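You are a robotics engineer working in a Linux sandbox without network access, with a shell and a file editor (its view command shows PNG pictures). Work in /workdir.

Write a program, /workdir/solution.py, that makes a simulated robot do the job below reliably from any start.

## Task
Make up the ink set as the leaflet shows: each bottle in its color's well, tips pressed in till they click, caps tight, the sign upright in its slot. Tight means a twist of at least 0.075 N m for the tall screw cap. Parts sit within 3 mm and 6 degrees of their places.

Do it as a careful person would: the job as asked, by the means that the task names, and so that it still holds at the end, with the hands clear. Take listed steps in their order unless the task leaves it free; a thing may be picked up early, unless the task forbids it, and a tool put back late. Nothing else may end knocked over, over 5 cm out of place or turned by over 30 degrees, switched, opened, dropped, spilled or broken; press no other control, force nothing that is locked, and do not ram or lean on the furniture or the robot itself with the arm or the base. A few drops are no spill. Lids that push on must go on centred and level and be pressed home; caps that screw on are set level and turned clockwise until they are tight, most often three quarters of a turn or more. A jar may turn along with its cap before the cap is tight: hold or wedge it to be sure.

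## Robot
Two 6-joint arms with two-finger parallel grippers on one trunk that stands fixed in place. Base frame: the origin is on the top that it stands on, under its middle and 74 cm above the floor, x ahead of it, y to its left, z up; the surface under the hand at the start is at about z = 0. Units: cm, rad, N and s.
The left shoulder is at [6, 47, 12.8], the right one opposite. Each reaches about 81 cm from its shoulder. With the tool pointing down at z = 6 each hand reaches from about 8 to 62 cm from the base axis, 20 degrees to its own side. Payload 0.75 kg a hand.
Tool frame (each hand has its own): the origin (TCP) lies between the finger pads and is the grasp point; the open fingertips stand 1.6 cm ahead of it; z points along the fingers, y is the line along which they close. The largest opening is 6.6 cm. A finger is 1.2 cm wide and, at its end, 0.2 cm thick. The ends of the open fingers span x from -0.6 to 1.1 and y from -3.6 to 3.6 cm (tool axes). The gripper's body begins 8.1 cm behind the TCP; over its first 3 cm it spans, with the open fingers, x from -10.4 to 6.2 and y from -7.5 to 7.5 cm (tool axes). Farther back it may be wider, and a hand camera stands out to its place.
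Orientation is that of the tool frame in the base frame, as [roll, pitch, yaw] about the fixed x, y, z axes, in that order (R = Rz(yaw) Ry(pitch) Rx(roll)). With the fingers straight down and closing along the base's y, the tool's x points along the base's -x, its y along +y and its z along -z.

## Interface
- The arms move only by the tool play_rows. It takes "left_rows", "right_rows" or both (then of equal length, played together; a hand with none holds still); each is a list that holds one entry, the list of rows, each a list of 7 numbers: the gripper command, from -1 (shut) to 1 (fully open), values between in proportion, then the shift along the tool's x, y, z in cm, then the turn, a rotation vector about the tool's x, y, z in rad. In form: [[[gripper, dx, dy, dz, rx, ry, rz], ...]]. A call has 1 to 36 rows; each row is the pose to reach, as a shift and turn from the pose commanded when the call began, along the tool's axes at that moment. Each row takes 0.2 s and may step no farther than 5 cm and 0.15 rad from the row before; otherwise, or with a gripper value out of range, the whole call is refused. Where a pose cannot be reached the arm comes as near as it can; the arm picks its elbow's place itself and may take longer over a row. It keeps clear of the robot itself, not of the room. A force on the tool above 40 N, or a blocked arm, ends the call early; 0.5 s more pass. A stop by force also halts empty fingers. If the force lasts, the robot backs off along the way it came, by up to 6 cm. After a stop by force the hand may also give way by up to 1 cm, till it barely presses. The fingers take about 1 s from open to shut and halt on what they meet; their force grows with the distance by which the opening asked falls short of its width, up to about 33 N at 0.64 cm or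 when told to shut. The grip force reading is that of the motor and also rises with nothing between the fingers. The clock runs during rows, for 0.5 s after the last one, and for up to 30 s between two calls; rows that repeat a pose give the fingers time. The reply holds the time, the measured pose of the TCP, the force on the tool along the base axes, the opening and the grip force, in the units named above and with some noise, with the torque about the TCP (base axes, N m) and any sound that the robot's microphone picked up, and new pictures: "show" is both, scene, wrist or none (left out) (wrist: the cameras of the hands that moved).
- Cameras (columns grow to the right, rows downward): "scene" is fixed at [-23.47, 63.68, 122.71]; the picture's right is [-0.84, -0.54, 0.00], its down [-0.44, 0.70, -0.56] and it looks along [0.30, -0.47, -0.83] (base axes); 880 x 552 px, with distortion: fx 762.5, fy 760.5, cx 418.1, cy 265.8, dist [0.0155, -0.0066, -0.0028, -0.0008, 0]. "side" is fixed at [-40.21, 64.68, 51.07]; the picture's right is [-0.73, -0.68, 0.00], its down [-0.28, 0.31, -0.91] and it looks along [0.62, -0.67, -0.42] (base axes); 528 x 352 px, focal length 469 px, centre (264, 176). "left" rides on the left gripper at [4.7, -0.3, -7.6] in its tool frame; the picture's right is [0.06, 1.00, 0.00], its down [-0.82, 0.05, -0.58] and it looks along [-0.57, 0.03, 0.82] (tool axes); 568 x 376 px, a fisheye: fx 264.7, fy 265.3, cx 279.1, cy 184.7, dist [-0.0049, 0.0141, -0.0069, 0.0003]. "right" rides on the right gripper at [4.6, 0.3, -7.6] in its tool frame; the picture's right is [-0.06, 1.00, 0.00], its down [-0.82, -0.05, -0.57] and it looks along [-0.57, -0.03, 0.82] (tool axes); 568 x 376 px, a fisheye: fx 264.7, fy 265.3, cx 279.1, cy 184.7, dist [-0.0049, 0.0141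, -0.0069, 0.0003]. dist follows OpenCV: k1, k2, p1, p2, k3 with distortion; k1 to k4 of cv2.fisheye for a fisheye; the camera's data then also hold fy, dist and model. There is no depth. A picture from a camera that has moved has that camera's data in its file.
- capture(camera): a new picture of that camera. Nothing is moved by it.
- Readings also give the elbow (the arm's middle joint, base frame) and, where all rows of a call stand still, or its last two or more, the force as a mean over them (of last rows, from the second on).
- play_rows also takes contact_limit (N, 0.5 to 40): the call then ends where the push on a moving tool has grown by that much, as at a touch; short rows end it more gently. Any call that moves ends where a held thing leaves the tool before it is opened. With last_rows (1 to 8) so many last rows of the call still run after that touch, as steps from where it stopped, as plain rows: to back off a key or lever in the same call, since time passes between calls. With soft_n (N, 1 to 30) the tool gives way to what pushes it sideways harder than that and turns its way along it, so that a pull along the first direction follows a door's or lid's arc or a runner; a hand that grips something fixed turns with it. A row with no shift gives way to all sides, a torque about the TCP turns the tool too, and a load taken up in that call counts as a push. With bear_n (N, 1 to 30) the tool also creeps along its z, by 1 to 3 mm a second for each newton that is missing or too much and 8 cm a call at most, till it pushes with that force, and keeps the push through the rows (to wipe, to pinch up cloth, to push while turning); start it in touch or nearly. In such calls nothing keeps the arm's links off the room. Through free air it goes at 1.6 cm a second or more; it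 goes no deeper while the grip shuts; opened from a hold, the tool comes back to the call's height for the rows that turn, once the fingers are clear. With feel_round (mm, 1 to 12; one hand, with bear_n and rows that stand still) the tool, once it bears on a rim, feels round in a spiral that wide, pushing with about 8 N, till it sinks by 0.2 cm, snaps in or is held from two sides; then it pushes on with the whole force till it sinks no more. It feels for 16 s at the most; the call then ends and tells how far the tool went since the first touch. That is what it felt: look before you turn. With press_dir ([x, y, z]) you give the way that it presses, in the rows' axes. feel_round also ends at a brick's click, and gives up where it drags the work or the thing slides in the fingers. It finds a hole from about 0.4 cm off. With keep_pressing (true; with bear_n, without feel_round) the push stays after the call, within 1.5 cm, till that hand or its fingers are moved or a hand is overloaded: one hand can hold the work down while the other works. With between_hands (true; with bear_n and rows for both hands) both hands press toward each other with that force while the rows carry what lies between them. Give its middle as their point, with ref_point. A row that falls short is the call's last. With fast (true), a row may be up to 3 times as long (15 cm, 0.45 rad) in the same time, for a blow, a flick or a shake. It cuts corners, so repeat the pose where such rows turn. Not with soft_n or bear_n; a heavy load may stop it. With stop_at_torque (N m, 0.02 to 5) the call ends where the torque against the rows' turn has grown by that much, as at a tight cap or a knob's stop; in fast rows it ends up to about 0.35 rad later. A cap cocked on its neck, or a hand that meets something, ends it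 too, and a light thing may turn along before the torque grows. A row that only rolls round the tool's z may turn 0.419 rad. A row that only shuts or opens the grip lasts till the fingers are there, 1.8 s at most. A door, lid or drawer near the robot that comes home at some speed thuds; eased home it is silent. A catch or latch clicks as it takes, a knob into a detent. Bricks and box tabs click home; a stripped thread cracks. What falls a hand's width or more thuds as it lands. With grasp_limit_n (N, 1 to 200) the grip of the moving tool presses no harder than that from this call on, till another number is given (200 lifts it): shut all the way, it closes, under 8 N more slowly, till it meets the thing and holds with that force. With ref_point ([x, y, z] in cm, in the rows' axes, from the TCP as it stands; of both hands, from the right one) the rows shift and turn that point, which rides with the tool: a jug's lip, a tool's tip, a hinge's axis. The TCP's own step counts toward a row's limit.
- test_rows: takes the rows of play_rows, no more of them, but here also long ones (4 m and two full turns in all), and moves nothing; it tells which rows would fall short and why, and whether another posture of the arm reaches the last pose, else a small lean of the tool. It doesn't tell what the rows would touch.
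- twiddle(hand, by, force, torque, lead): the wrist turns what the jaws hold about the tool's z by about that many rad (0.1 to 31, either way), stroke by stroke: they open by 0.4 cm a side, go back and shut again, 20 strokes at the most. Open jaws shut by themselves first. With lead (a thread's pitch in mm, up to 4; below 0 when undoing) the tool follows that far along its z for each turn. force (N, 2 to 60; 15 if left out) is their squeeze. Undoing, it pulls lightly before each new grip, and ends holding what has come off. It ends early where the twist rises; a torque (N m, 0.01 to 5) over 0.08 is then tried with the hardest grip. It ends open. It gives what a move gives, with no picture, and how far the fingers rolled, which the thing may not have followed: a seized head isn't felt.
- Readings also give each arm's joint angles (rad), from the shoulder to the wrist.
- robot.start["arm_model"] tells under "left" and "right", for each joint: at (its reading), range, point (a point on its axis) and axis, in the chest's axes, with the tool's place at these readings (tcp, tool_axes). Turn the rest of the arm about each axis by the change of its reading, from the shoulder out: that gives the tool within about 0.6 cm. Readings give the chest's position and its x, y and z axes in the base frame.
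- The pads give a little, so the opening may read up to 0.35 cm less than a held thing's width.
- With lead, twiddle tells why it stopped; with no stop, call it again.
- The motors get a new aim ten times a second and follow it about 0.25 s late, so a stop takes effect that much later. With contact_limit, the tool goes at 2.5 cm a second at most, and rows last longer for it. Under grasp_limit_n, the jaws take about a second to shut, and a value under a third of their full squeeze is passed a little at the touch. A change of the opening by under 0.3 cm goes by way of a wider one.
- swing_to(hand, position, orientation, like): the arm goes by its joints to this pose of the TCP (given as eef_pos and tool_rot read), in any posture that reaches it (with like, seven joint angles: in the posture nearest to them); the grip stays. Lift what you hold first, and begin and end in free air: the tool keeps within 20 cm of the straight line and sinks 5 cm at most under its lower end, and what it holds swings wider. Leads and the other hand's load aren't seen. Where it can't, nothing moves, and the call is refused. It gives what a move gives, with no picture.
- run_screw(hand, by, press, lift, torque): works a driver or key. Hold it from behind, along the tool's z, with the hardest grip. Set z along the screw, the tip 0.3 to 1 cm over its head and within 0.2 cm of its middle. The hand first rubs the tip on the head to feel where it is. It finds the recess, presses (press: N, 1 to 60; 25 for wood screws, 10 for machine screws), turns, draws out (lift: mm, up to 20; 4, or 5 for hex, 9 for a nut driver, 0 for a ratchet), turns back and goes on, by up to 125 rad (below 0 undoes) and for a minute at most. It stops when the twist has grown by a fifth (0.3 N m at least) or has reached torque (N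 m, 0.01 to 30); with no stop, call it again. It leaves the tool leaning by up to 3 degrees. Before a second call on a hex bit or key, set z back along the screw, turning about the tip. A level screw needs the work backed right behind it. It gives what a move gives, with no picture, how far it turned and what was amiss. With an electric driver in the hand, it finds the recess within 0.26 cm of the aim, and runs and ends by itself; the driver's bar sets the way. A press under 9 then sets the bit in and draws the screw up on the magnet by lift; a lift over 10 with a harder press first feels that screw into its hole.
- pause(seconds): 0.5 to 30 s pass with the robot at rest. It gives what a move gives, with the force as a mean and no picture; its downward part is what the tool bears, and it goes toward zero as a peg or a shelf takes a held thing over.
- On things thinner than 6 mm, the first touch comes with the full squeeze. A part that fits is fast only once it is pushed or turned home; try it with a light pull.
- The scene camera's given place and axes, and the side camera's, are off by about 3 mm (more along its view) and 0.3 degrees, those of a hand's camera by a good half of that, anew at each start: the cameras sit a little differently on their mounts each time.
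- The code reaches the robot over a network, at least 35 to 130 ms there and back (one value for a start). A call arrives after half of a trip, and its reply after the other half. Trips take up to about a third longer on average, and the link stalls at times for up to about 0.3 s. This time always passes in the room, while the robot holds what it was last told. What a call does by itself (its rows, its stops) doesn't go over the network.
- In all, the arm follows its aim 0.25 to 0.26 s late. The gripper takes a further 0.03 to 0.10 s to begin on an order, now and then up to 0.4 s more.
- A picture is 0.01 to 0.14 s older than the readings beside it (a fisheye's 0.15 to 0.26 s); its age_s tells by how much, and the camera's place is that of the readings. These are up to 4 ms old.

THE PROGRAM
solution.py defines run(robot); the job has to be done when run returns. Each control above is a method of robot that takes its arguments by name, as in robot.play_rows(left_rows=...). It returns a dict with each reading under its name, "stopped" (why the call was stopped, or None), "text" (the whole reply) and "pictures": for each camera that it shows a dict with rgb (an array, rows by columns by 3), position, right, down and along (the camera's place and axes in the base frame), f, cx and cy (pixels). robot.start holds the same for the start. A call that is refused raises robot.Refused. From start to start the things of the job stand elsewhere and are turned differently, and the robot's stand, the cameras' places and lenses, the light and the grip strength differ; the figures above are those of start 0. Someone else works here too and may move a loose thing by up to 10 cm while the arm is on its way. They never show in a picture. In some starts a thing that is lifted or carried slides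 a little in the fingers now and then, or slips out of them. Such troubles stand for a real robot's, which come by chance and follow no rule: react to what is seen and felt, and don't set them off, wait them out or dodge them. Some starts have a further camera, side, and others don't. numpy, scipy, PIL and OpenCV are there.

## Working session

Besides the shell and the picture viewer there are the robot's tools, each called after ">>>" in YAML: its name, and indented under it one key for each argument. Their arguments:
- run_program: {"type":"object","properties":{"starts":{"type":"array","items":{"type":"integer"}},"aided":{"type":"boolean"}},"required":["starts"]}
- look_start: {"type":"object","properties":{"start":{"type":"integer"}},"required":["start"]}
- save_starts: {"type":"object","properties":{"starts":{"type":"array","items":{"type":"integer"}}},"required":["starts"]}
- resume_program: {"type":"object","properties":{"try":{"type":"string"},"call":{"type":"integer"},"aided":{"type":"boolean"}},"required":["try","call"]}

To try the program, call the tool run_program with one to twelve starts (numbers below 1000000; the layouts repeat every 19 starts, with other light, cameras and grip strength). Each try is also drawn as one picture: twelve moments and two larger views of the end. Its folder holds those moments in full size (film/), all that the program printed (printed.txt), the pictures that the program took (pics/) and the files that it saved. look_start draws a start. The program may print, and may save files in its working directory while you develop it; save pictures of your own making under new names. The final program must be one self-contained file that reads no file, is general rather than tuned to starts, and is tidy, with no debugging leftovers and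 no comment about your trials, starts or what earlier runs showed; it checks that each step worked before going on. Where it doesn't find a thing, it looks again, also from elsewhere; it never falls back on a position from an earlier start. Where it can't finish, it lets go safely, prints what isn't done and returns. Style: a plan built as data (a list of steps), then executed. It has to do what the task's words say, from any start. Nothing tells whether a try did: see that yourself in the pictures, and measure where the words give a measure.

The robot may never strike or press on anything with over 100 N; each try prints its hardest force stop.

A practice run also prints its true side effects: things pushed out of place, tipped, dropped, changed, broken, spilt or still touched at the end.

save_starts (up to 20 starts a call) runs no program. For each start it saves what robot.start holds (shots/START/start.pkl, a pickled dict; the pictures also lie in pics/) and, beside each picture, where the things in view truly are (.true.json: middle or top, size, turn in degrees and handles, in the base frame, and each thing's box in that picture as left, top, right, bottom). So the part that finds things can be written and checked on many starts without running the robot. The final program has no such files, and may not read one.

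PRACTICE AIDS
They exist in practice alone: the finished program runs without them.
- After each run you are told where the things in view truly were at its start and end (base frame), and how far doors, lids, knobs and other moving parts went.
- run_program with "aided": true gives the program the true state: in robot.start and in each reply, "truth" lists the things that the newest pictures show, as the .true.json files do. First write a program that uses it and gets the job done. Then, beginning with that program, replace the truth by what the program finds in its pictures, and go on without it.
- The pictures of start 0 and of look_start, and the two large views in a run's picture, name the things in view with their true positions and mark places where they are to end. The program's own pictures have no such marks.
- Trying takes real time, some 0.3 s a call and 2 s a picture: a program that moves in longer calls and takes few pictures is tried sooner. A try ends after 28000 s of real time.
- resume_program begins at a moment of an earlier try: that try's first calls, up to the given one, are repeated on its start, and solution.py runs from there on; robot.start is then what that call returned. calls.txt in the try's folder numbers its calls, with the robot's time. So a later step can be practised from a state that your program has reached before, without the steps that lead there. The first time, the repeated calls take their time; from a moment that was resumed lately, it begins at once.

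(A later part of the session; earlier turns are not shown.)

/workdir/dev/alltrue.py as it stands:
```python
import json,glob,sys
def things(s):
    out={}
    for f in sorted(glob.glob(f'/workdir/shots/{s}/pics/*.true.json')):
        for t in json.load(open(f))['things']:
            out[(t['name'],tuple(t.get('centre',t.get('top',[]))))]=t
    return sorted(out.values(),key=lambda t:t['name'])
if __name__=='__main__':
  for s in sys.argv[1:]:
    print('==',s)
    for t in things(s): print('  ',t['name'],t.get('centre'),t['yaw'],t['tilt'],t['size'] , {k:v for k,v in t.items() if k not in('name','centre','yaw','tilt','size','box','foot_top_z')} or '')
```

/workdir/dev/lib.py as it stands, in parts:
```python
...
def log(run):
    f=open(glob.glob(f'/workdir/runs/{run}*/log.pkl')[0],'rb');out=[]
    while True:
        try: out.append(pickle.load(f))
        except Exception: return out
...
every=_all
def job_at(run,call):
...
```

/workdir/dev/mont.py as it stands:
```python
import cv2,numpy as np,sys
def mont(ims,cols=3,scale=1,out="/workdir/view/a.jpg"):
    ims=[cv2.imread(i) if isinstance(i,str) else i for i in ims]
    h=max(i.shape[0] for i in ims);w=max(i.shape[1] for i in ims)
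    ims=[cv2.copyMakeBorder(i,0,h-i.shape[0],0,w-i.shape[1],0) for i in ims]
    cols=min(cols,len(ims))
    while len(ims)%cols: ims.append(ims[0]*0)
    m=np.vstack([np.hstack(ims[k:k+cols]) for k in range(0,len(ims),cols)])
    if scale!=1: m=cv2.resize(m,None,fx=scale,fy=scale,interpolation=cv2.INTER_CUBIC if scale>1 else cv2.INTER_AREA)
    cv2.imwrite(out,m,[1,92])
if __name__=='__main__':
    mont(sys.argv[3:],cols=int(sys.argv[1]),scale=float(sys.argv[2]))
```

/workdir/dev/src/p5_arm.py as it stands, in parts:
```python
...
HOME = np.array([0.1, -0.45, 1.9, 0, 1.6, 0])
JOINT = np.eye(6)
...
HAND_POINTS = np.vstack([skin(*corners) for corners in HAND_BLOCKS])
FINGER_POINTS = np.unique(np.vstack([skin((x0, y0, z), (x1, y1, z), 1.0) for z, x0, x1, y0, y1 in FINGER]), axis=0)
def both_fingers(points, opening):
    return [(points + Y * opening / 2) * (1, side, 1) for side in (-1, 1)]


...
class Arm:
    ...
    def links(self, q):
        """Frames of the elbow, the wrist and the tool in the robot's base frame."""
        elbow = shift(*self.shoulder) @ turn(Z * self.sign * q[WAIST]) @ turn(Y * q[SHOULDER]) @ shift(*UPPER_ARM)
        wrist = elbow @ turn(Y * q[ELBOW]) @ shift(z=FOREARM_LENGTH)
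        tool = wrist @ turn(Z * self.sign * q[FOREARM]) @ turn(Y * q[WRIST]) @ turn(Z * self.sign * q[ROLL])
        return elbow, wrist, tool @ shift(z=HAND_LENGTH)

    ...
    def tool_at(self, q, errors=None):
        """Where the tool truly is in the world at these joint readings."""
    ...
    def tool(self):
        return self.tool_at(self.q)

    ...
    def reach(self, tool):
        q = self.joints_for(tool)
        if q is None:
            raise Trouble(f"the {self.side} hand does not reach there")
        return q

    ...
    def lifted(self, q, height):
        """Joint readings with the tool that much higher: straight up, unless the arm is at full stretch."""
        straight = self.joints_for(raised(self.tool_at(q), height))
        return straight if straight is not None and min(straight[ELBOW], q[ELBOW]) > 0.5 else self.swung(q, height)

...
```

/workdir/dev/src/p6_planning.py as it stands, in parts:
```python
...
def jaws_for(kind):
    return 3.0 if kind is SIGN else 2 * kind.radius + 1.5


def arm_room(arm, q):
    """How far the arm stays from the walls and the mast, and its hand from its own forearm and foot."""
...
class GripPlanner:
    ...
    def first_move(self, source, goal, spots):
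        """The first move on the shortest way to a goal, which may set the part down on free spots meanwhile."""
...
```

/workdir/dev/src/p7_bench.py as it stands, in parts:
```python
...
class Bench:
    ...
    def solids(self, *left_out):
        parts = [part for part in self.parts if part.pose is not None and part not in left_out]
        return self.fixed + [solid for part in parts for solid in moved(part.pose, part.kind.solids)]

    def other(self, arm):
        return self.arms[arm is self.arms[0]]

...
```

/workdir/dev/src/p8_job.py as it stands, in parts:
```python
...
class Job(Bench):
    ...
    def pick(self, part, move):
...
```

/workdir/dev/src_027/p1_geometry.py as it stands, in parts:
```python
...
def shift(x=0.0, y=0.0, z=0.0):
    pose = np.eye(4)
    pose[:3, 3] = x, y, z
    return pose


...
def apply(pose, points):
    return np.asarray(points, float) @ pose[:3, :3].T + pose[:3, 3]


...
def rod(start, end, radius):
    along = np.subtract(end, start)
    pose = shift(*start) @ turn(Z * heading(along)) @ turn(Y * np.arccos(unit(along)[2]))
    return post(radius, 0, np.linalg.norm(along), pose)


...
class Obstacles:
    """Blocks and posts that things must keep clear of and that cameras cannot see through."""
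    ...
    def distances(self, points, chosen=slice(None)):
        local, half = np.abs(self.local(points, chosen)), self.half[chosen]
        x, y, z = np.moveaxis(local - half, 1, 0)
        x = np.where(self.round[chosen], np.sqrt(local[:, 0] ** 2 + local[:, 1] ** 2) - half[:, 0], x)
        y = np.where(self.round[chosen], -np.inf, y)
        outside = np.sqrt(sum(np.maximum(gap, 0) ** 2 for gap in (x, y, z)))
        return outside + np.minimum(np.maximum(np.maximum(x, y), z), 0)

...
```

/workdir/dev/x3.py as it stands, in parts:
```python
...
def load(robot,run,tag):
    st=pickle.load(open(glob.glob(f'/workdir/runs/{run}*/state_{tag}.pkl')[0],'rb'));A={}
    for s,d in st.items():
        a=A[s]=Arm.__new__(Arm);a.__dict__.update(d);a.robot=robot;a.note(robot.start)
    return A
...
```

```bash
cd /workdir/dev && grep -l "robot's body" ../runs/*/trace.txt ../runs/*/printed.txt; cat > t25.py <<'E'
from lib import *
import re
R=[]
for f in sorted(glob.glob('/workdir/runs/02*/trace.txt')):
    r=f.split('/')[-2];last={}
    for i,(n,kw,x) in enumerate(every(f'/workdir/runs/{r}/log.pkl')):
        for side in('left','right'):
            if f'{side}_rows' in kw and 'left_opening' in x:
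                q=np.delete(x[f'{side}_joint angles'],2);hit=any("robot's body" in str(v) for k,v in x.items() if 'out of reach' in k)
                if hit or q[2]>2.4: R.append((r,i,side,hit,q))
pickle.dump(R,open('/tmp/self.pkl','wb'))
E
python3 t25.py; cat > t26.py <<'E'
from lib import *
j=job_at('028_start94',107);R=pickle.load(open('/tmp/self.pkl','rb'));out=[]
for r,i,side,hit,q in R:
    a=j.arms[side=='right'];el,wr,tool=a.links(q);P=apply(tool,np.outer((0,-4,-8,-12,-16,-20),Z))-a.shoulder
    d=Obstacles([rod((0,0,-12.8),(0,0,0),.001)]).distances(P)[0];out.append((d[2:].min(),hit,r[-2:],i,q.round(2),d.round(1),(P[0]+(0,0,12.8)).round(1)))
out.sort(key=lambda o:o[0]);seen=[]
for o in out:
    if (o[1] or o[0]<21) and not any(np.abs(o[4]-s[4]).max()<.08 and (s[1] or not o[1]) for s in seen): seen.append(o);print(*o[1:])
E
python3 t26.py | head -50
```

```text
../runs/026_start48/trace.txt
../runs/027_start59/trace.txt
../runs/028_start94/trace.txt
False 57 37 [ 2.19 -1.01  2.75 -0.44  1.18  1.17] [14.3 12.8 12.3 13.1 15.  17.6] [ -0.6 -14.3  11. ]
False t0 1943 [ 1.43 -0.91  2.66  0.23  1.26 -0.97] [12.8 12.2 12.8 14.6 17.1 20.1] [ -2.5 -12.5  11.1]
False t0 2388 [ 1.29 -0.89  2.65 -0.11  1.2   0.56] [13.7 13.1 13.6 15.1 17.5 20.4] [  5.8 -12.4  11.1]
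False 40 85 [-0.48 -0.92  2.64  0.15  1.18 -0.52] [14.4 13.7 14.2 15.6 17.9 20.7] [13.8 -4.1 12. ]
False t0 1941 [-0.62 -0.93  2.75  0.36  0.95 -0.76] [17.1 15.3 14.4 14.4 15.6 17.6] [16.5  4.5 10.5]
False t0 2003 [ 0.98 -0.7   2.66  0.48  1.22 -1.64] [15.5 14.7 14.6 15.7 17.6 20.1] [ 0.1 15.5 10.1]
False t8 960 [ 0.02 -0.82  2.62  0.14  1.18 -0.87] [14.8 14.2 14.7 16.2 18.4 21.2] [14.5  2.8 11.1]
False t0 2206 [-0.22 -0.8   2.62  0.01  1.15 -0.3 ] [15.  14.5 14.9 16.3 18.4 21.2] [14.7 -3.2 10.7]
False t0 2203 [-0.45 -0.81  2.62  0.14  1.13 -0.49] [15.7 15.  15.3 16.5 18.5 21.2] [15.   4.6 11.2]
False t8 946 [ 0.37 -0.75  2.69  0.48  1.09 -1.48] [17.  15.8 15.3 15.8 17.2 19.4] [11.  13.  10.1]
False t8 853 [ 0.4  -0.88  2.73  0.2   0.86 -0.56] [18.2 16.4 15.4 15.3 16.3 18.1] [15.4  9.7 10.4]
True 59 293 [ 0.54 -0.51  2.64 -0.04  1.04 -2.21] [15.6 15.7 15.8 16.7 18.4 20.8] [13.7 -7.5  6.1]
False t3 132 [ 0.05 -0.73  2.64  0.55  1.21 -1.7 ] [17.1 16.  15.8 16.6 18.3 20.6] [ 13.6 -10.5  11.7]
False 40 98 [ 0.65 -0.83  2.71 -0.41  0.92  0.7 ] [18.6 16.9 15.9 15.9 16.8 18.6] [17.8 -5.6 10.7]
False t3 137 [-0.37 -0.85  2.72  0.2   0.81 -0.45] [19.3 17.4 16.3 16.  16.7 18.3] [18.8 -4.1 10.5]
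False t0 1854 [-0.24 -0.82  2.71  0.12  0.85 -0.39] [18.6 17.  16.  16.  17.  18.8] [18.4 -2.7  9.9]
False t0 126 [ 0.93 -0.43  2.5   0.33  1.48 -2.39] [13.4 14.3 16.  18.5 21.4 24.6] [ 1.9 13.3 10.7]
False t0 1724 [-0.51 -0.83  2.72  0.34  0.86 -0.66] [19.  17.3 16.2 16.  16.9 18.5] [18.5  4.6 10.6]
True 59 287 [ 0.52 -0.48  2.66 -0.03  0.97  0.9 ] [16.  16.  16.1 16.7 18.1 20.3] [14.2 -7.4  5.2]
False 59 282 [ 0.53 -0.46  2.66 -0.03  0.96 -0.68] [16.  16.  16.1 16.6 18.  20.2] [14.  -7.6  4.7]
True 59 281 [ 0.54 -0.46  2.66 -0.04  0.96 -0.68] [16.  16.1 16.1 16.7 18.1 20.2] [14.  -7.7  4.8]
False t0 66 [-0.36 -0.65  2.53  0.02  1.29 -0.34] [14.6 14.9 16.1 18.2 20.8 23.9] [13.8  4.8 11.3]
False t8 864 [ 1.03 -0.48  2.53  0.37  1.39 -2.3 ] [14.6 15.  16.2 18.2 20.8 23.8] [ 0.4 14.6 10.4]
False t3 61 [ 0.91 -0.5   2.54  0.42  1.39 -2.36] [14.9 15.1 16.2 18.1 20.6 23.5] [  1.5 -14.8  10.8]
False 59 49 [ 0.02 -0.84  2.71 -0.04  0.81 -0.1 ] [19.1 17.4 16.4 16.2 17.1 18.7] [19.1  0.3 10.5]
False t0 2191 [ 0.16 -0.41  2.49  0.33  1.46 -2.38] [13.9 14.8 16.4 18.8 21.7 24.8] [11.1  8.4 10.6]
False 59 40 [ 0.15 -0.7   2.64  0.57  1.14 -1.63] [18.2 17.  16.6 17.1 18.6 20.7] [13.7 12.  11.4]
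False 59 291 [ 0.54 -0.6   2.53 -0.04  1.24 -2.2 ] [15.4 15.6 16.6 18.4 20.9 23.7] [13.6 -7.3 10.3]
False 57 48 [-0.08 -0.45  2.51  0.38  1.42 -2.24] [14.8 15.3 16.6 18.8 21.4 24.4] [13.4  6.4 10.8]
False 78 306 [ 0.6  -0.34  2.61 -0.11  1.03 -0.55] [15.5 16.1 16.7 17.6 19.2 21.5] [13.8 -7.1  4.1]
False t0 2570 [-0.19 -0.7   2.58 -0.01  1.1  -0.26] [17.1 16.5 16.8 18.  19.9 22.4] [16.7 -3.3 10.8]
False 59 283 [ 0.53 -0.58  2.54 -0.03  1.19 -0.68] [16.  16.1 16.8 18.4 20.7 23.4] [14.1 -7.6  9.7]
False 59 286 [ 0.5  -0.58  2.53 -0.04  1.23  0.88] [15.7 15.9 16.8 18.6 21.  23.9] [14.1 -7.  10.1]
False t8 814 [ 1.39 -0.72  2.66 -0.52  1.01  1.19] [19.1 17.7 16.9 17.1 18.2 20.1] [11.4 15.4 10.8]
False 59 71 [ 1.13 -0.42  2.61 -0.04  0.99 -0.13] [16.8 16.9 17.1 17.8 19.3 21.5] [  7.8 -14.9   5.2]
False 83 42 [ 1.66 -0.55  2.55 -0.53  1.35  2.17] [16.9 16.6 17.2 18.6 20.8 23.4] [ 8.7 14.5 12. ]
False 94 167 [-0.12 -0.38  2.63  0.66  1.2   0.89] [18.3 17.5 17.2 17.7 19.  21.1] [15.5 -9.6  8. ]
False 76 1026 [-0.07 -0.63  2.49  0.02  1.31 -0.04] [15.3 15.8 17.2 19.3 22.  25. ] [15.3  0.7 12.1]
False 83 383 [ 0.77 -0.36  2.68 -0.09  0.81 -0.04] [17.4 17.3 17.2 17.2 18.  19.6] [13.4 11.1  2.7]
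True 94 168 [-0.13 -0.23  2.69  0.74  1.02  0.72] [18.6 17.8 17.4 17.2 17.8 19.3] [16.  -9.6  4. ]
False t0 1731 [ 0.23 -0.45  2.51  0.44  1.4  -2.27] [15.9 16.1 17.2 19.1 21.6 24.4] [ 11.3 -11.3  11.1]
False 78 307 [ 0.6  -0.47  2.51 -0.11  1.26 -0.57] [15.6 16.2 17.2 19.1 21.6 24.4] [13.9 -7.1  9.1]
False 76 1136 [ 0.56 -0.7   2.66 -0.56  1.    1.16] [19.6 18.1 17.2 17.3 18.3 20.1] [19.5  1.7 10.7]
False 76 842 [ 1.41 -0.52  2.56 -0.57  1.33  1.96] [17.4 16.9 17.3 18.5 20.5 23. ] [12.5 12.1 11.5]
False 83 385 [ 0.77 -0.51  2.58 -0.09  1.06 -0.04] [17.2 17.2 17.3 18.3 20.1 22.4] [13.5 10.8  7.6]
False 76 894 [ 0.98 -0.61  2.61 -0.52  1.13  1.62] [18.7 17.7 17.4 18.1 19.6 21.7] [16.6 -8.5 10.6]
False 76 1034 [ 0.13 -0.74  2.68 -0.14  0.77  0.14] [20.6 18.9 17.8 17.5 18.1 19.6] [20.5  0.6 10. ]
False t3 69 [ 0.   -0.62  2.52  0.01  1.2  -0.01] [16.7 16.7 17.5 19.1 21.4 24.1] [16.7 -0.2 11. ]
False t0 68 [ 0.21 -0.56  2.48 -0.07  1.3   0.16] [15.8 16.2 17.5 19.6 22.2 25.2] [15.6  2.  11.3]
False 76 730 [ 0.08 -0.59  2.47 -0.06  1.33  0.04] [15.5 16.1 17.6 19.7 22.4 25.5] [15.5  0.  12. ]Exception ignored on flushing sys.stdout:
BrokenPipeError: [Errno 32] Broken pipe
```

```bash
cd /workdir/dev && grep -B3 "robot's body" ../runs/026_start48/trace.txt | cut -c1-200; cat > t26.py <<'E'
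from lib import *
j=job_at('028_start94',107);R=pickle.load(open('/tmp/self.pkl','rb'));seen=[]
for r,i,side,hit,q in sorted(R,key=lambda x:not x[3]):
    a=j.arms[side=='right'];el,wr,tool=a.links(q);s=a.shoulder*(1,1,0)
    if (hit or tool[2,3]<8.5 and q[2]>2.5) and not any(np.abs(q-x).max()<.08 for x in seen):
        seen.append(q);P=apply(tool,HAND_POINTS)-s;d=np.linalg.norm(P-(0,0,12.8),axis=1)
        print(int(hit),r[-2:],i,side[0],q.round(2),'tcp',(tool[:3,3]-s).round(1),'wrist',(wr[:3,3]-s).round(1),'near',P[d.argmin()].round(1),d.min().round(1))
E
python3 t26.py | head -40
```

```text
[57 203s] travel right 0 0 1.9 [ 0.1  -0.45  1.9   0.    1.6   0.  ]
[58 210s]   follow right 25 [-2.49 -1.74 -0.64 -1.03  2.85 -5.08] [-0.61 -0.84  0.55]
[58 210s] travel left 0 0 1.9 [ 1.67  0.91  0.69 -0.15  0.82  0.15]
[60 218s]   ! play_rows {'left hand out of reach, approached as far as the arm can': "row 2 (row 2: the arm would meet the robot's body; short by 0.7 cm and 0.017 rad)"}
1 48 60 l [ 1.67  0.91  0.7  -0.16  0.83  0.15] tcp [ -4.5 -70.2  10.6] wrist [ -5.5 -57.   25.6] near [ -2.8 -54.   25.8] 55.6
1 59 281 l [ 0.54 -0.46  2.66 -0.04  0.96 -0.68] tcp [14.  -7.7  4.8] wrist [14.  -8.3 24.7] near [ 6.1 -8.  12.8] 10.0
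1 59 287 l [ 0.52 -0.48  2.66 -0.03  0.97  0.9 ] tcp [14.2 -7.4  5.2] wrist [14.  -7.9 25.1] near [ 9.  -1.6 13.3] 9.2
1 59 293 l [ 0.54 -0.51  2.64 -0.04  1.04 -2.21] tcp [13.7 -7.5  6.1] wrist [13.7 -8.2 26.1] near [ 9.1 -1.5 13.4] 9.2
1 94 110 l [ 2.26 -0.02  2.57 -0.76  1.3   2.62] tcp [  1.7 -18.8   5.8] wrist [-14. -17.  18.] near [ -1.6 -10.9  11.7] 11.1
1 94 168 l [-0.13 -0.23  2.69  0.74  1.02  0.72] tcp [16.  -9.6  4. ] wrist [17.7  2.2 20.1] near [ 9.4 -2.4 11.9] 9.8
0 t0 209 l [ 1.43 -0.17  2.5   0.1   0.96  0.51] tcp [  1.  -19.6   3. ] wrist [  3.1 -22.2  22.6] near [  5.8 -13.7  10.3] 15.0
0 t8 978 r [ 1.12 -0.21  2.52 -0.04  0.85 -0.5 ] tcp [10.  19.   3.2] wrist [ 9.6 19.6 23.1] near [ 8.9 13.  12.8] 15.7
0 t8 1023 r [ 0.6  -0.16  2.5  -0.04  0.81  0.16] tcp [18.8 12.1  2.4] wrist [18.7 12.8 22.4] near [13.9  8.3 12. ] 16.2
0 59 68 l [ 1.13 -0.45  2.61 -0.03  1.   -0.13] tcp [  7.7 -15.1   5.8] wrist [  7.4 -15.5  25.7] near [ 4.4 -9.8 12.8] 10.7
0 59 172 l [ 1.55 -0.28  2.52 -0.04  0.91 -0.63] tcp [  0.9 -20.7   4.5] wrist [  0.4 -20.9  24.5] near [ -3.8 -14.2  12.5] 14.7
0 59 300 l [ 0.65 -0.28  2.54 -0.15  1.13  2.68] tcp [14.  -7.3  5. ] wrist [ 16.2 -12.4  24.2] near [ 8.6 -0.2 15.9] 9.2
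0 60 183 l [ 0.33 -0.3   2.55  0.02  0.84  0.32] tcp [20.1 -7.1  4.5] wrist [19.2 -6.5 24.4] near [13.5 -5.5 13.6] 14.6
0 60 418 r [ 1.05 -0.2   2.52 -0.04  0.81 -0.09] tcp [11.3 18.8  2.9] wrist [10.7 18.9 22.9] near [ 7.3 13.7 12.3] 15.5
0 67 636 r [ 0.84 -0.19  2.51 -0.07  0.78  0.05] tcp [16.1 16.5  3. ] wrist [14.8 16.5 22.9] near [11.  12.2 12.2] 16.4
0 76 623 r [ 1.06 -0.12  2.52 -0.36  1.09 -0.55] tcp [13.5 11.2  3.1] wrist [11.1 19.6 21.1] near [ 6.   9.9 10.5] 11.8
0 76 741 r [-0.19 -0.04  2.53  0.97  1.21 -2.44] tcp [21.3 11.7  7.2] wrist [22.4 -4.2 19.2] near [14.4  1.7 11.3] 14.6
0 76 743 r [-0.2   0.14  2.56  1.07  1.11 -2.68] tcp [21.6 11.6  2.9] wrist [22.3 -4.5 14.6] near [14.4  4.2 10.2] 15.2
0 76 765 r [-0.24  0.05  2.53  1.03  1.27 -2.58] tcp [21.5 11.5  6.8] wrist [22.6 -5.6 17. ] near [14.6  2.3 11.7] 14.8
0 76 769 r [-0.2   0.17  2.56  1.16  1.19 -2.77] tcp [22.  12.9  4. ] wrist [22.4 -4.5 13.9] near [14.6  4.7 10.3] 15.5
0 76 807 r [-0.18  0.05  2.56  1.03  1.09 -2.6 ] tcp [21.9 11.6  4.1] wrist [22.3 -3.9 16.6] near [14.6  3.9 10.7] 15.2
0 76 819 r [-0.18  0.14  2.56  1.03  1.09 -2.6 ] tcp [21.2 11.7  2.4] wrist [22.7 -4.  14.7] near [14.5  3.9  9.5] 15.3
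0 76 947 r [-0.27 -0.04  2.53  0.92  1.24 -2.48] tcp [21.2  9.8  7.1] wrist [22.2 -6.1 19.1] near [14.2  1.2 12.9] 14.3
0 77 524 r [ 1.22 -0.22  2.51  0.05  0.81  0.08] tcp [ 7.2 21.5  3.6] wrist [ 7.6 20.5 23.5] near [ 5.8 14.9 12.8] 16.0
0 78 213 l [ 0.67 -0.27  2.54 -0.16  1.12 -0.48] tcp [14.3 -7.7  4.9] wrist [ 16.2 -12.9  24.1] near [ 7.1 -9.6 12.4] 12.0
0 78 293 l [ 0.69 -0.19  2.5  -0.18  1.18 -0.44] tcp [14.1 -7.4  4.5] wrist [ 17.1 -14.2  23.1] near [  7.3 -10.1  12.2] 12.5
0 78 302 l [ 0.6  -0.38  2.61 -0.11  1.03 -0.55] tcp [14.1 -7.4  4.7] wrist [ 15.  -10.3  24.4] near [ 6.5 -8.6 11.9] 10.8
0 80 435 r [ 0.76 -0.15  2.52  0.06  1.13 -0.02] tcp [10.2 11.3  3.1] wrist [16.1 15.3 21.7] near [ 9.   7.7 11.7] 11.9
0 80 643 r [ 1.03 -0.24  2.52  0.06  0.83 -0.16] tcp [10.7 19.5  3.9] wrist [11.1 18.4 23.8] near [ 7.1 13.9 13.2] 15.6
0 81 356 r [ 1.92  0.17  2.51 -1.06  1.09  2.73] tcp [ 7.6 24.6  2.3] wrist [-8.2 22.9 14.4] near [ 1.3 16.2  9.4] 16.6
0 83 379 r [ 0.76 -0.51  2.58 -0.09  1.05 -0.04] tcp [13.8 11.   7.7] wrist [12.3 11.7 27.6] near [ 8.1  7.5 14.5] 11.2
0 83 381 r [ 0.76 -0.38  2.67 -0.08  0.81 -0.05] tcp [13.7 11.4  3.1] wrist [12.2 11.7 23.1] near [ 7.9  7.7 12.3] 11.1
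0 94 108 l [ 2.26 -0.12  2.55 -0.74  1.39  2.52] tcp [  1.8 -18.6   8.3] wrist [-13.9 -16.9  20.6] near [ -2.2 -10.7  13.5] 10.9
0 94 166 l [-0.12 -0.38  2.63  0.66  1.2   0.89] tcp [15.5 -9.6  8. ] wrist [17.7  2.1 24. ] near [ 9.4 -1.8 13.1] 9.6
```

```bash
cd /workdir/dev && grep -B2 -m1 'clear way' ../runs/028_start78/trace.txt | cut -c1-150; cat > t9.py <<'E'
from lib import *
for r,n,side,pick,goal in(('028_start78',429,1,lambda j:min((p for p in j.tips if p.pose is not None),key=lambda p:np.linalg.norm(p.middle-(-20.4,-30.6,0))),shift(3.4,-7,8.72)),('028_start94',262,0,lambda j:j.bottles['yellow'],shift(-3.4,-7,3.22))):
    j=job_at(r,n);a=j.arms[side];p=pick(j);j.other(a).q=HOME
    pl=GripPlanner(j.arms,p.kind,j.solids(p),[]);m,_=pl.first_move(p.pose,goal,[])
    q=a.reach(m.source@m.grip);hand=np.vstack([HAND_POINTS,*both_fingers(FINGER_POINTS,jaws_for(p.kind))]);print(j.n,m.arm.side,a.opening)
    def show(t,g): d=Obstacles(j.solids()).distances(apply(a.tool_at(g),hand)).min(1);el,wr,_=a.links(g);print(t,g,'arm',round(arm_room(a,g),1),'hand',d.min().round(1),d.argmin(),'wrist',wr[:3,3].round(0),'elbow',el[:3,3].round(0))
    for h in(0,5,11,20): show(h,a.lifted(q,h))
    f=np.where(JOINT[0],q,HOME)
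    for s in np.linspace(0,1,5): show('f',HOME*(1-s)+s*f)
    for s in np.linspace(0,1,5): show(s,f*(1-s)+s*a.lifted(q,6))
E
python3 t9.py
```

```text
[429 683s] STEP purple tip clicked in cpu 122
[429 683s] PICK tip right tilt -38 cost 3.1 [-20.44 -30.65   0.74] L -> [ 3.41 -6.95  8.72] U
[429 683s] TROUBLE the right hand has no clear way
429 right 2.95
0 [ 2.31   0.248  2.398 -0.66   1.255  2.739] arm 3.0 hand 0.8 53 wrist [-12. -27.  14.] elbow [ -3. -37.  40.]
5 [ 2.31   0.081  2.373 -0.631  1.403  2.615] arm 3.0 hand 3.9 53 wrist [-12. -27.  19.] elbow [  0. -41.  42.]
11 [ 2.31  -0.082  2.301 -0.621  1.586  2.471] arm 3.0 hand 8.0 51 wrist [-12. -27.  25.] elbow [  4. -44.  43.]
20 [ 2.31  -0.235  2.12  -0.654  1.847  2.26 ] arm 2.7 hand 10.3 22 wrist [-12. -27.  34.] elbow [  7. -48.  43.]
f [ 0.1  -0.45  1.9   0.    1.6   0.  ] arm 3.0 hand 10.5 18 wrist [ 28. -45.  46.] elbow [ -2. -48.  42.]
f [ 0.653 -0.45   1.9    0.     1.6    0.   ] arm 3.0 hand 20.2 28 wrist [ 24. -34.  46.] elbow [ -0. -52.  42.]
f [ 1.205 -0.45   1.9    0.     1.6    0.   ] arm 0.3 hand 15.2 22 wrist [ 14. -26.  46.] elbow [  3. -54.  42.]
f [ 1.758 -0.45   1.9    0.     1.6    0.   ] arm -0.3 hand 3.4 22 wrist [  2. -25.  46.] elbow [  7. -55.  42.]
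f [ 2.31 -0.45  1.9   0.    1.6   0.  ] arm 2.9 hand 9.8 22 wrist [ -9. -31.  46.] elbow [ 11. -53.  42.]
0.0 [ 2.31 -0.45  1.9   0.    1.6   0.  ] arm 2.9 hand 9.8 22 wrist [ -9. -31.  46.] elbow [ 11. -53.  42.]
0.25 [ 2.31  -0.325  2.016 -0.157  1.558  0.648] arm 3.0 hand 5.6 22 wrist [-11. -28.  40.] elbow [  9. -50.  43.]
0.5 [ 2.31  -0.2    2.132 -0.314  1.517  1.295] arm 3.0 hand 8.7 22 wrist [-13. -26.  33.] elbow [  6. -47.  43.]
0.75 [ 2.31  -0.074  2.248 -0.471  1.475  1.943] arm 3.0 hand 7.7 51 wrist [-13. -26.  26.] elbow [  4. -44.  43.]
1.0 [ 2.31   0.051  2.364 -0.627  1.433  2.59 ] arm 3.0 hand 4.4 51 wrist [-12. -27.  20.] elbow [  1. -41.  42.]
262 left 4.29
0 [ 2.03   0.402  2.081 -0.873  1.269  2.48 ] arm 3.0 hand 0.7 36 wrist [-10.  15.  14.] elbow [-2. 32. 38.]
5 [ 2.03   0.275  2.057 -0.845  1.368  2.364] arm 3.0 hand 2.8 36 wrist [-10.  15.  19.] elbow [-0. 35. 40.]
11 [ 2.03   0.15   1.993 -0.826  1.496  2.222] arm 3.0 hand 4.5 21 wrist [-10.  15.  25.] elbow [ 1. 38. 42.]
20 [ 2.03   0.028  1.823 -0.833  1.695  2.008] arm 0.5 hand 1.5 22 wrist [-10.  15.  34.] elbow [ 3. 41. 43.]
f [ 0.1  -0.45  1.9   0.    1.6   0.  ] arm 3.0 hand 19.6 25 wrist [28. 45. 46.] elbow [-2. 48. 42.]
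f [ 0.583 -0.45   1.9    0.     1.6    0.   ] arm 3.0 hand 19.5 25 wrist [24. 35. 46.] elbow [-0. 51. 42.]
f [ 1.065 -0.45   1.9    0.     1.6    0.   ] arm 3.0 hand 17.9 22 wrist [17. 28. 46.] elbow [ 2. 54. 42.]
f [ 1.548 -0.45   1.9    0.     1.6    0.   ] arm 3.0 hand 6.7 22 wrist [ 6. 25. 46.] elbow [ 6. 55. 42.]
f [ 2.03 -0.45  1.9   0.    1.6   0.  ] arm 3.0 hand 4.5 22 wrist [-4. 27. 46.] elbow [ 9. 54. 42.]
0.0 [ 2.03 -0.45  1.9   0.    1.6   0.  ] arm 3.0 hand 4.5 22 wrist [-4. 27. 46.] elbow [ 9. 54. 42.]
0.25 [ 2.03  -0.274  1.937 -0.21   1.547  0.585] arm 3.0 hand 1.9 22 wrist [-6. 22. 41.] elbow [ 7. 49. 43.]
0.5 [ 2.03  -0.099  1.975 -0.42   1.494  1.17 ] arm 3.0 hand 3.2 22 wrist [-8. 19. 34.] elbow [ 5. 44. 43.]
0.75 [ 2.03   0.077  2.012 -0.631  1.441  1.755] arm 3.0 hand 5.7 22 wrist [-9. 16. 27.] elbow [ 2. 40. 42.]
1.0 [ 2.03   0.252  2.049 -0.841  1.389  2.34 ] arm 3.0 hand 3.6 20 wrist [-10.  15.  20.] elbow [ 0. 35. 40.]
```

```bash
cd /workdir/dev; wc -l src/*; cat src/p1_geometry.py src/p2_*.py
```

```text
  167 src/p1_geometry.py
   71 src/p2_models.py
  380 src/p3_vision.py
  190 src/p4_finding.py
  290 src/p5_arm.py
   95 src/p6_planning.py
  227 src/p7_bench.py
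  276 src/p8_job.py
   43 src/p9_plan.py
 1739 total
"""Make up the ink set: bottles into their wells, tips clicked in, caps tightened, sign into its slot.

All poses are 4 x 4 matrices in cm.  The world frame lies on the table under the middle of the six
wells, x toward the leaflet and z up.  A part's frame lies in the middle of its foot, z along its axis.
"""
import contextlib
import functools
import itertools
from collections import namedtuple

import cv2
import numpy as np
from scipy.spatial.transform import Rotation

# ---------------------------------------------------------------------------------------------
# Geometry
# ---------------------------------------------------------------------------------------------

X, Y, Z = np.eye(3)


def unit(v):
    v = np.asarray(v, float)
    return v / np.maximum(np.linalg.norm(v, axis=-1, keepdims=True), 1e-12)


def shift(x=0.0, y=0.0, z=0.0):
    pose = np.eye(4)
    pose[:3, 3] = x, y, z
    return pose


def turn(vector):
    pose = np.eye(4)
    pose[:3, :3] = cv2.Rodrigues(np.asarray(vector, float))[0]
    return pose


def rotvec(pose):
    return Rotation.from_matrix(pose[:3, :3]).as_rotvec()


def inverse(pose):
    return np.linalg.inv(pose)


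def apply(pose, points):
    return np.asarray(points, float) @ pose[:3, :3].T + pose[:3, 3]


def nudged(pose, twist):
    """The pose shifted by twist[:3] and turned about its own origin by twist[3:], in world axes."""
    new = turn(twist[3:]) @ pose
    new[:3, 3] = pose[:3, 3] + twist[:3]
    return new


def twist_between(old, new):
    return np.r_[new[:3, 3] - old[:3, 3], rotvec(new[:3, :3] @ old[:3, :3].T)]


def raised(pose, height):
    return shift(z=height) @ pose


def pointing_down(facing, tilt):
    """A tool's turn: fingers down, then tilted to point toward the heading that it faces."""
    return turn(Z * facing) @ turn(Y * (np.pi - tilt))


def lean(pose):
    """Angle between a frame's z and the vertical."""
    return float(np.arccos(np.clip(pose[2, 2], -1, 1)))


def is_upright(pose):
    return pose[2, 2] > 0.9


def heading(vector):
    return float(np.arctan2(vector[1], vector[0]))


def levelled(pose):
    return shift(*pose[:2, 3]) @ turn(Z * heading(pose[:, 0]))


def wrapped(angle, period=2 * np.pi):
    return (angle + period / 2) % period - period / 2


def pose_jacobian(function, values, step=1e-5):
    """Twist of function(values) per unit of each value."""
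    here = function(values)
    columns = []
    for change in np.eye(len(values)) * step:
        there = function(values + change)
        spin = there[:3, :3] @ here[:3, :3].T
        columns.append([*(there[:3, 3] - here[:3, 3]), spin[2, 1], spin[0, 2], spin[1, 0]])
    return np.array(columns).T / step


def box_corners(low, high):
    return np.array(list(itertools.product(*zip(low, high))), float)


def circle(radius, z, count=24):
    angles = np.arange(count) * 2 * np.pi / count
    return np.c_[radius * np.cos(angles), radius * np.sin(angles), np.full(count, z)]


Solid = namedtuple("Solid", "pose half round")


def block(low, high, pose=np.eye(4)):
    return Solid(pose @ shift(*np.add(low, high) / 2), np.subtract(high, low) / 2, False)


def post(radius, bottom, top, pose=np.eye(4)):
    return block((-radius, -radius, bottom), (radius, radius, top), pose)._replace(round=True)


def rod(start, end, radius):
    along = np.subtract(end, start)
    pose = shift(*start) @ turn(Z * heading(along)) @ turn(Y * np.arccos(unit(along)[2]))
    return post(radius, 0, np.linalg.norm(along), pose)


def moved(pose, solids):
    return [solid._replace(pose=pose @ solid.pose) for solid in solids]


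class Obstacles:
    """Blocks and posts that things must keep clear of and that cameras cannot see through."""

    def __init__(self, solids):
        self.frames = inverse(np.array([solid.pose for solid in solids]))
        self.half = np.array([solid.half for solid in solids])[:, :, None]
        self.round = np.array([solid.round for solid in solids])[:, None]

    def local(self, points, chosen=slice(None)):
        return self.frames[chosen, :3, :3] @ points.T + self.frames[chosen, :3, 3:]

    def distances(self, points, chosen=slice(None)):
        local, half = np.abs(self.local(points, chosen)), self.half[chosen]
        x, y, z = np.moveaxis(local - half, 1, 0)
        x = np.where(self.round[chosen], np.sqrt(local[:, 0] ** 2 + local[:, 1] ** 2) - half[:, 0], x)
        y = np.where(self.round[chosen], -np.inf, y)
        outside = np.sqrt(sum(np.maximum(gap, 0) ** 2 for gap in (x, y, z)))
        return outside + np.minimum(np.maximum(np.maximum(x, y), z), 0)

    def clearance(self, points, enough=3.0):
        """The least distance of these points from any obstacle; more than enough counts as enough."""
        middle = points.mean(0, keepdims=True)
        near = self.distances(middle)[:, 0] < np.sqrt(((points - middle) ** 2).sum(1).max()) + enough
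        return self.distances(points, near).min(initial=enough)

    def hide(self, eye, points):
        start = self.local(eye[None])
        ray = self.local(points) - start + 1e-9
        first, second = (-self.half - start) / ray, (self.half - start) / ray
        enters, leaves = np.minimum(first, second).max(1), np.maximum(first, second).min(1)
        nearest = np.clip(-(start * ray)[:, :2].sum(1) / (ray[:, :2] ** 2).sum(1), enters, np.minimum(leaves, 1))
        passes = self.round & (((start + nearest[:, None] * ray)[:, :2] ** 2).sum(1) > self.half[:, 0] ** 2)
        return ((enters < leaves) & (enters > 0) & (enters < 1) & ~passes).any(0)


# ---------------------------------------------------------------------------------------------
# The station and the parts
# ---------------------------------------------------------------------------------------------

Colour = namedtuple("Colour", "hue width well")
COLOURS = {
    "red": Colour(356, 14, (-3.4, 7.0)),
    "orange": Colour(22, 10, (-3.4, 0.0)),
    "yellow": Colour(52, 11, (-3.4, -7.0)),
    "green": Colour(130, 35, (3.4, 7.0)),
    "blue": Colour(222, 18, (3.4, 0.0)),
    "purple": Colour(268, 24, (3.4, -7.0)),
}
BOARD_Z, TRAY_Z, WELL_Z = 1.2, 3.22, 4.78
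BOARD = np.array([[-16.33, -31.43], [17.5, 31.43]])
TRAY = np.array([[-7.3, -10.66], [8.65, 10.66]])
WELL_OUTSIDE, WELL_INSIDE = 1.85, 1.5
SLOT_X, SLOT_Z, HOLDER_X = 7.55, 4.3, 14.6
LEAFLET = shift(19.2) @ turn(Y * np.radians(30))

FLOORS = [block((-200, -200, -9), (200, 200, 0)), block((*BOARD[0], -9), (*BOARD[1], BOARD_Z))]
STATION = [block((*TRAY[0], 0), (*TRAY[1], TRAY_Z))]
STATION += [block((-WELL_OUTSIDE,) * 3, (WELL_OUTSIDE, WELL_OUTSIDE, WELL_Z), shift(*colour.well))
            for colour in COLOURS.values()]
FIXTURES = [block((-0.6, -4.5, 0), (0.6, 4.5, SLOT_Z), shift(SLOT_X)),
            block((-0.9, -4.8, 0), (0.9, 4.8, 2.4), shift(HOLDER_X)),
            block((0, -21, 0), (0.6, 21, 30), LEAFLET),
            block((19.2, -21, 0), (35, 21, 0.2))]
FIXTURES += [post(1.0, 0, 2.0, shift(x, y)) for x in (-5.0, -11.0) for y in (-16.1, -22.1, -28.1)]
WALLS = [block((36, -200, 0), (200, 200, 200)), block((-200, -200, 0), (200, -68, 200))]

# The robot's own mast, in its base frame.
MAST = [post(5.2, 0, 4.5), post(4.2, 4.5, 10), rod((-1, 0, 9), (-11, 0, 40), 3), post(11, 36, 70, shift(-8))]

# A kind of part: its height and half its width, the height at which it is gripped and by which point of
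# the pads, how far it sinks into its place, the turns about its axis that leave it the same, the outline
# (radius, z) of what is round about it, and the solids that stand for it as an obstacle.
Kind = namedtuple("Kind", "name height radius grip pad depth spins profile solids")
QUARTER_TURNS, ANY_TURN = np.arange(4) * np.pi / 2, np.arange(16) * np.pi / 8
BOTTLE = Kind("bottle", 6.2, 1.4, 3.1, (0.3, 0, 0.9), WELL_Z - TRAY_Z, QUARTER_TURNS,
              [(0, 4.9), (0.86, 4.9), (0.86, 6.2), (0, 6.2)],
              [block((-1.6, -1.6, 0), (1.6, 1.6, 1.7)), block((-1.4, -1.4, 1.7), (1.4, 1.4, 4.5)), post(0.9, 4.5, 6.2)])
TIP = Kind("tip", 3.2, 0.75, 1.22, (0.35, 0, 1.35), 0.7, ANY_TURN,
           [(0, 0), (0.55, 0), (0.55, 0.7), (0.75, 0.7), (0.75, 1.6), (0.3, 2.0), (0.18, 3.2), (0, 3.2)],
           [post(0.75, 0, 2.0), post(0.4, 2.0, 3.2)])
CAP = Kind("cap", 4.2, 1.25, 2.3, (0.3, 0, 0.9), 0.7, ANY_TURN,
           [(0, 0), (1.2, 0), (1.24, 2.0), (1.19, 4.1), (1.1, 4.2), (0, 4.2)], [post(1.25, 0, 4.2)])
SIGN = Kind("sign", 12.5, 0.15, 10.7, (0.3, 0, 0.9), SLOT_Z - TRAY_Z, [0.0], [],
            [block((-4, -0.15, 0), (4, 0.15, 12.5))])

# Heights over a bottle's foot of a tip that is home, and of a cap that is loose and tight.
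TIP_HOME, CAP_LOOSE, CAP_TIGHT = 5.5, 5.5, 5.0
SIGN_IN_HOLDER = shift(HOLDER_X, 0, BOARD_Z) @ turn(Z * np.pi / 2)
SIGN_IN_SLOT = shift(SLOT_X, 0, TRAY_Z) @ turn(Z * np.pi / 2)


def floor_height(points):
    """Height of the table, the board or the tray under these points."""
    flat = np.asarray(points)[..., :2]
    on_board, on_tray = (((flat > low) & (flat < high)).all(-1) for low, high in (BOARD, TRAY))
    return np.where(on_tray, TRAY_Z, on_board * BOARD_Z)


def standing(x, y, yaw=0.0):
    return shift(x, y, floor_height((x, y))) @ turn(Z * yaw)


def lying(kind, x, y, yaw):
    return standing(x, y, yaw) @ shift(-kind.height / 2, 0, kind.radius) @ turn(Y * np.pi / 2)
```

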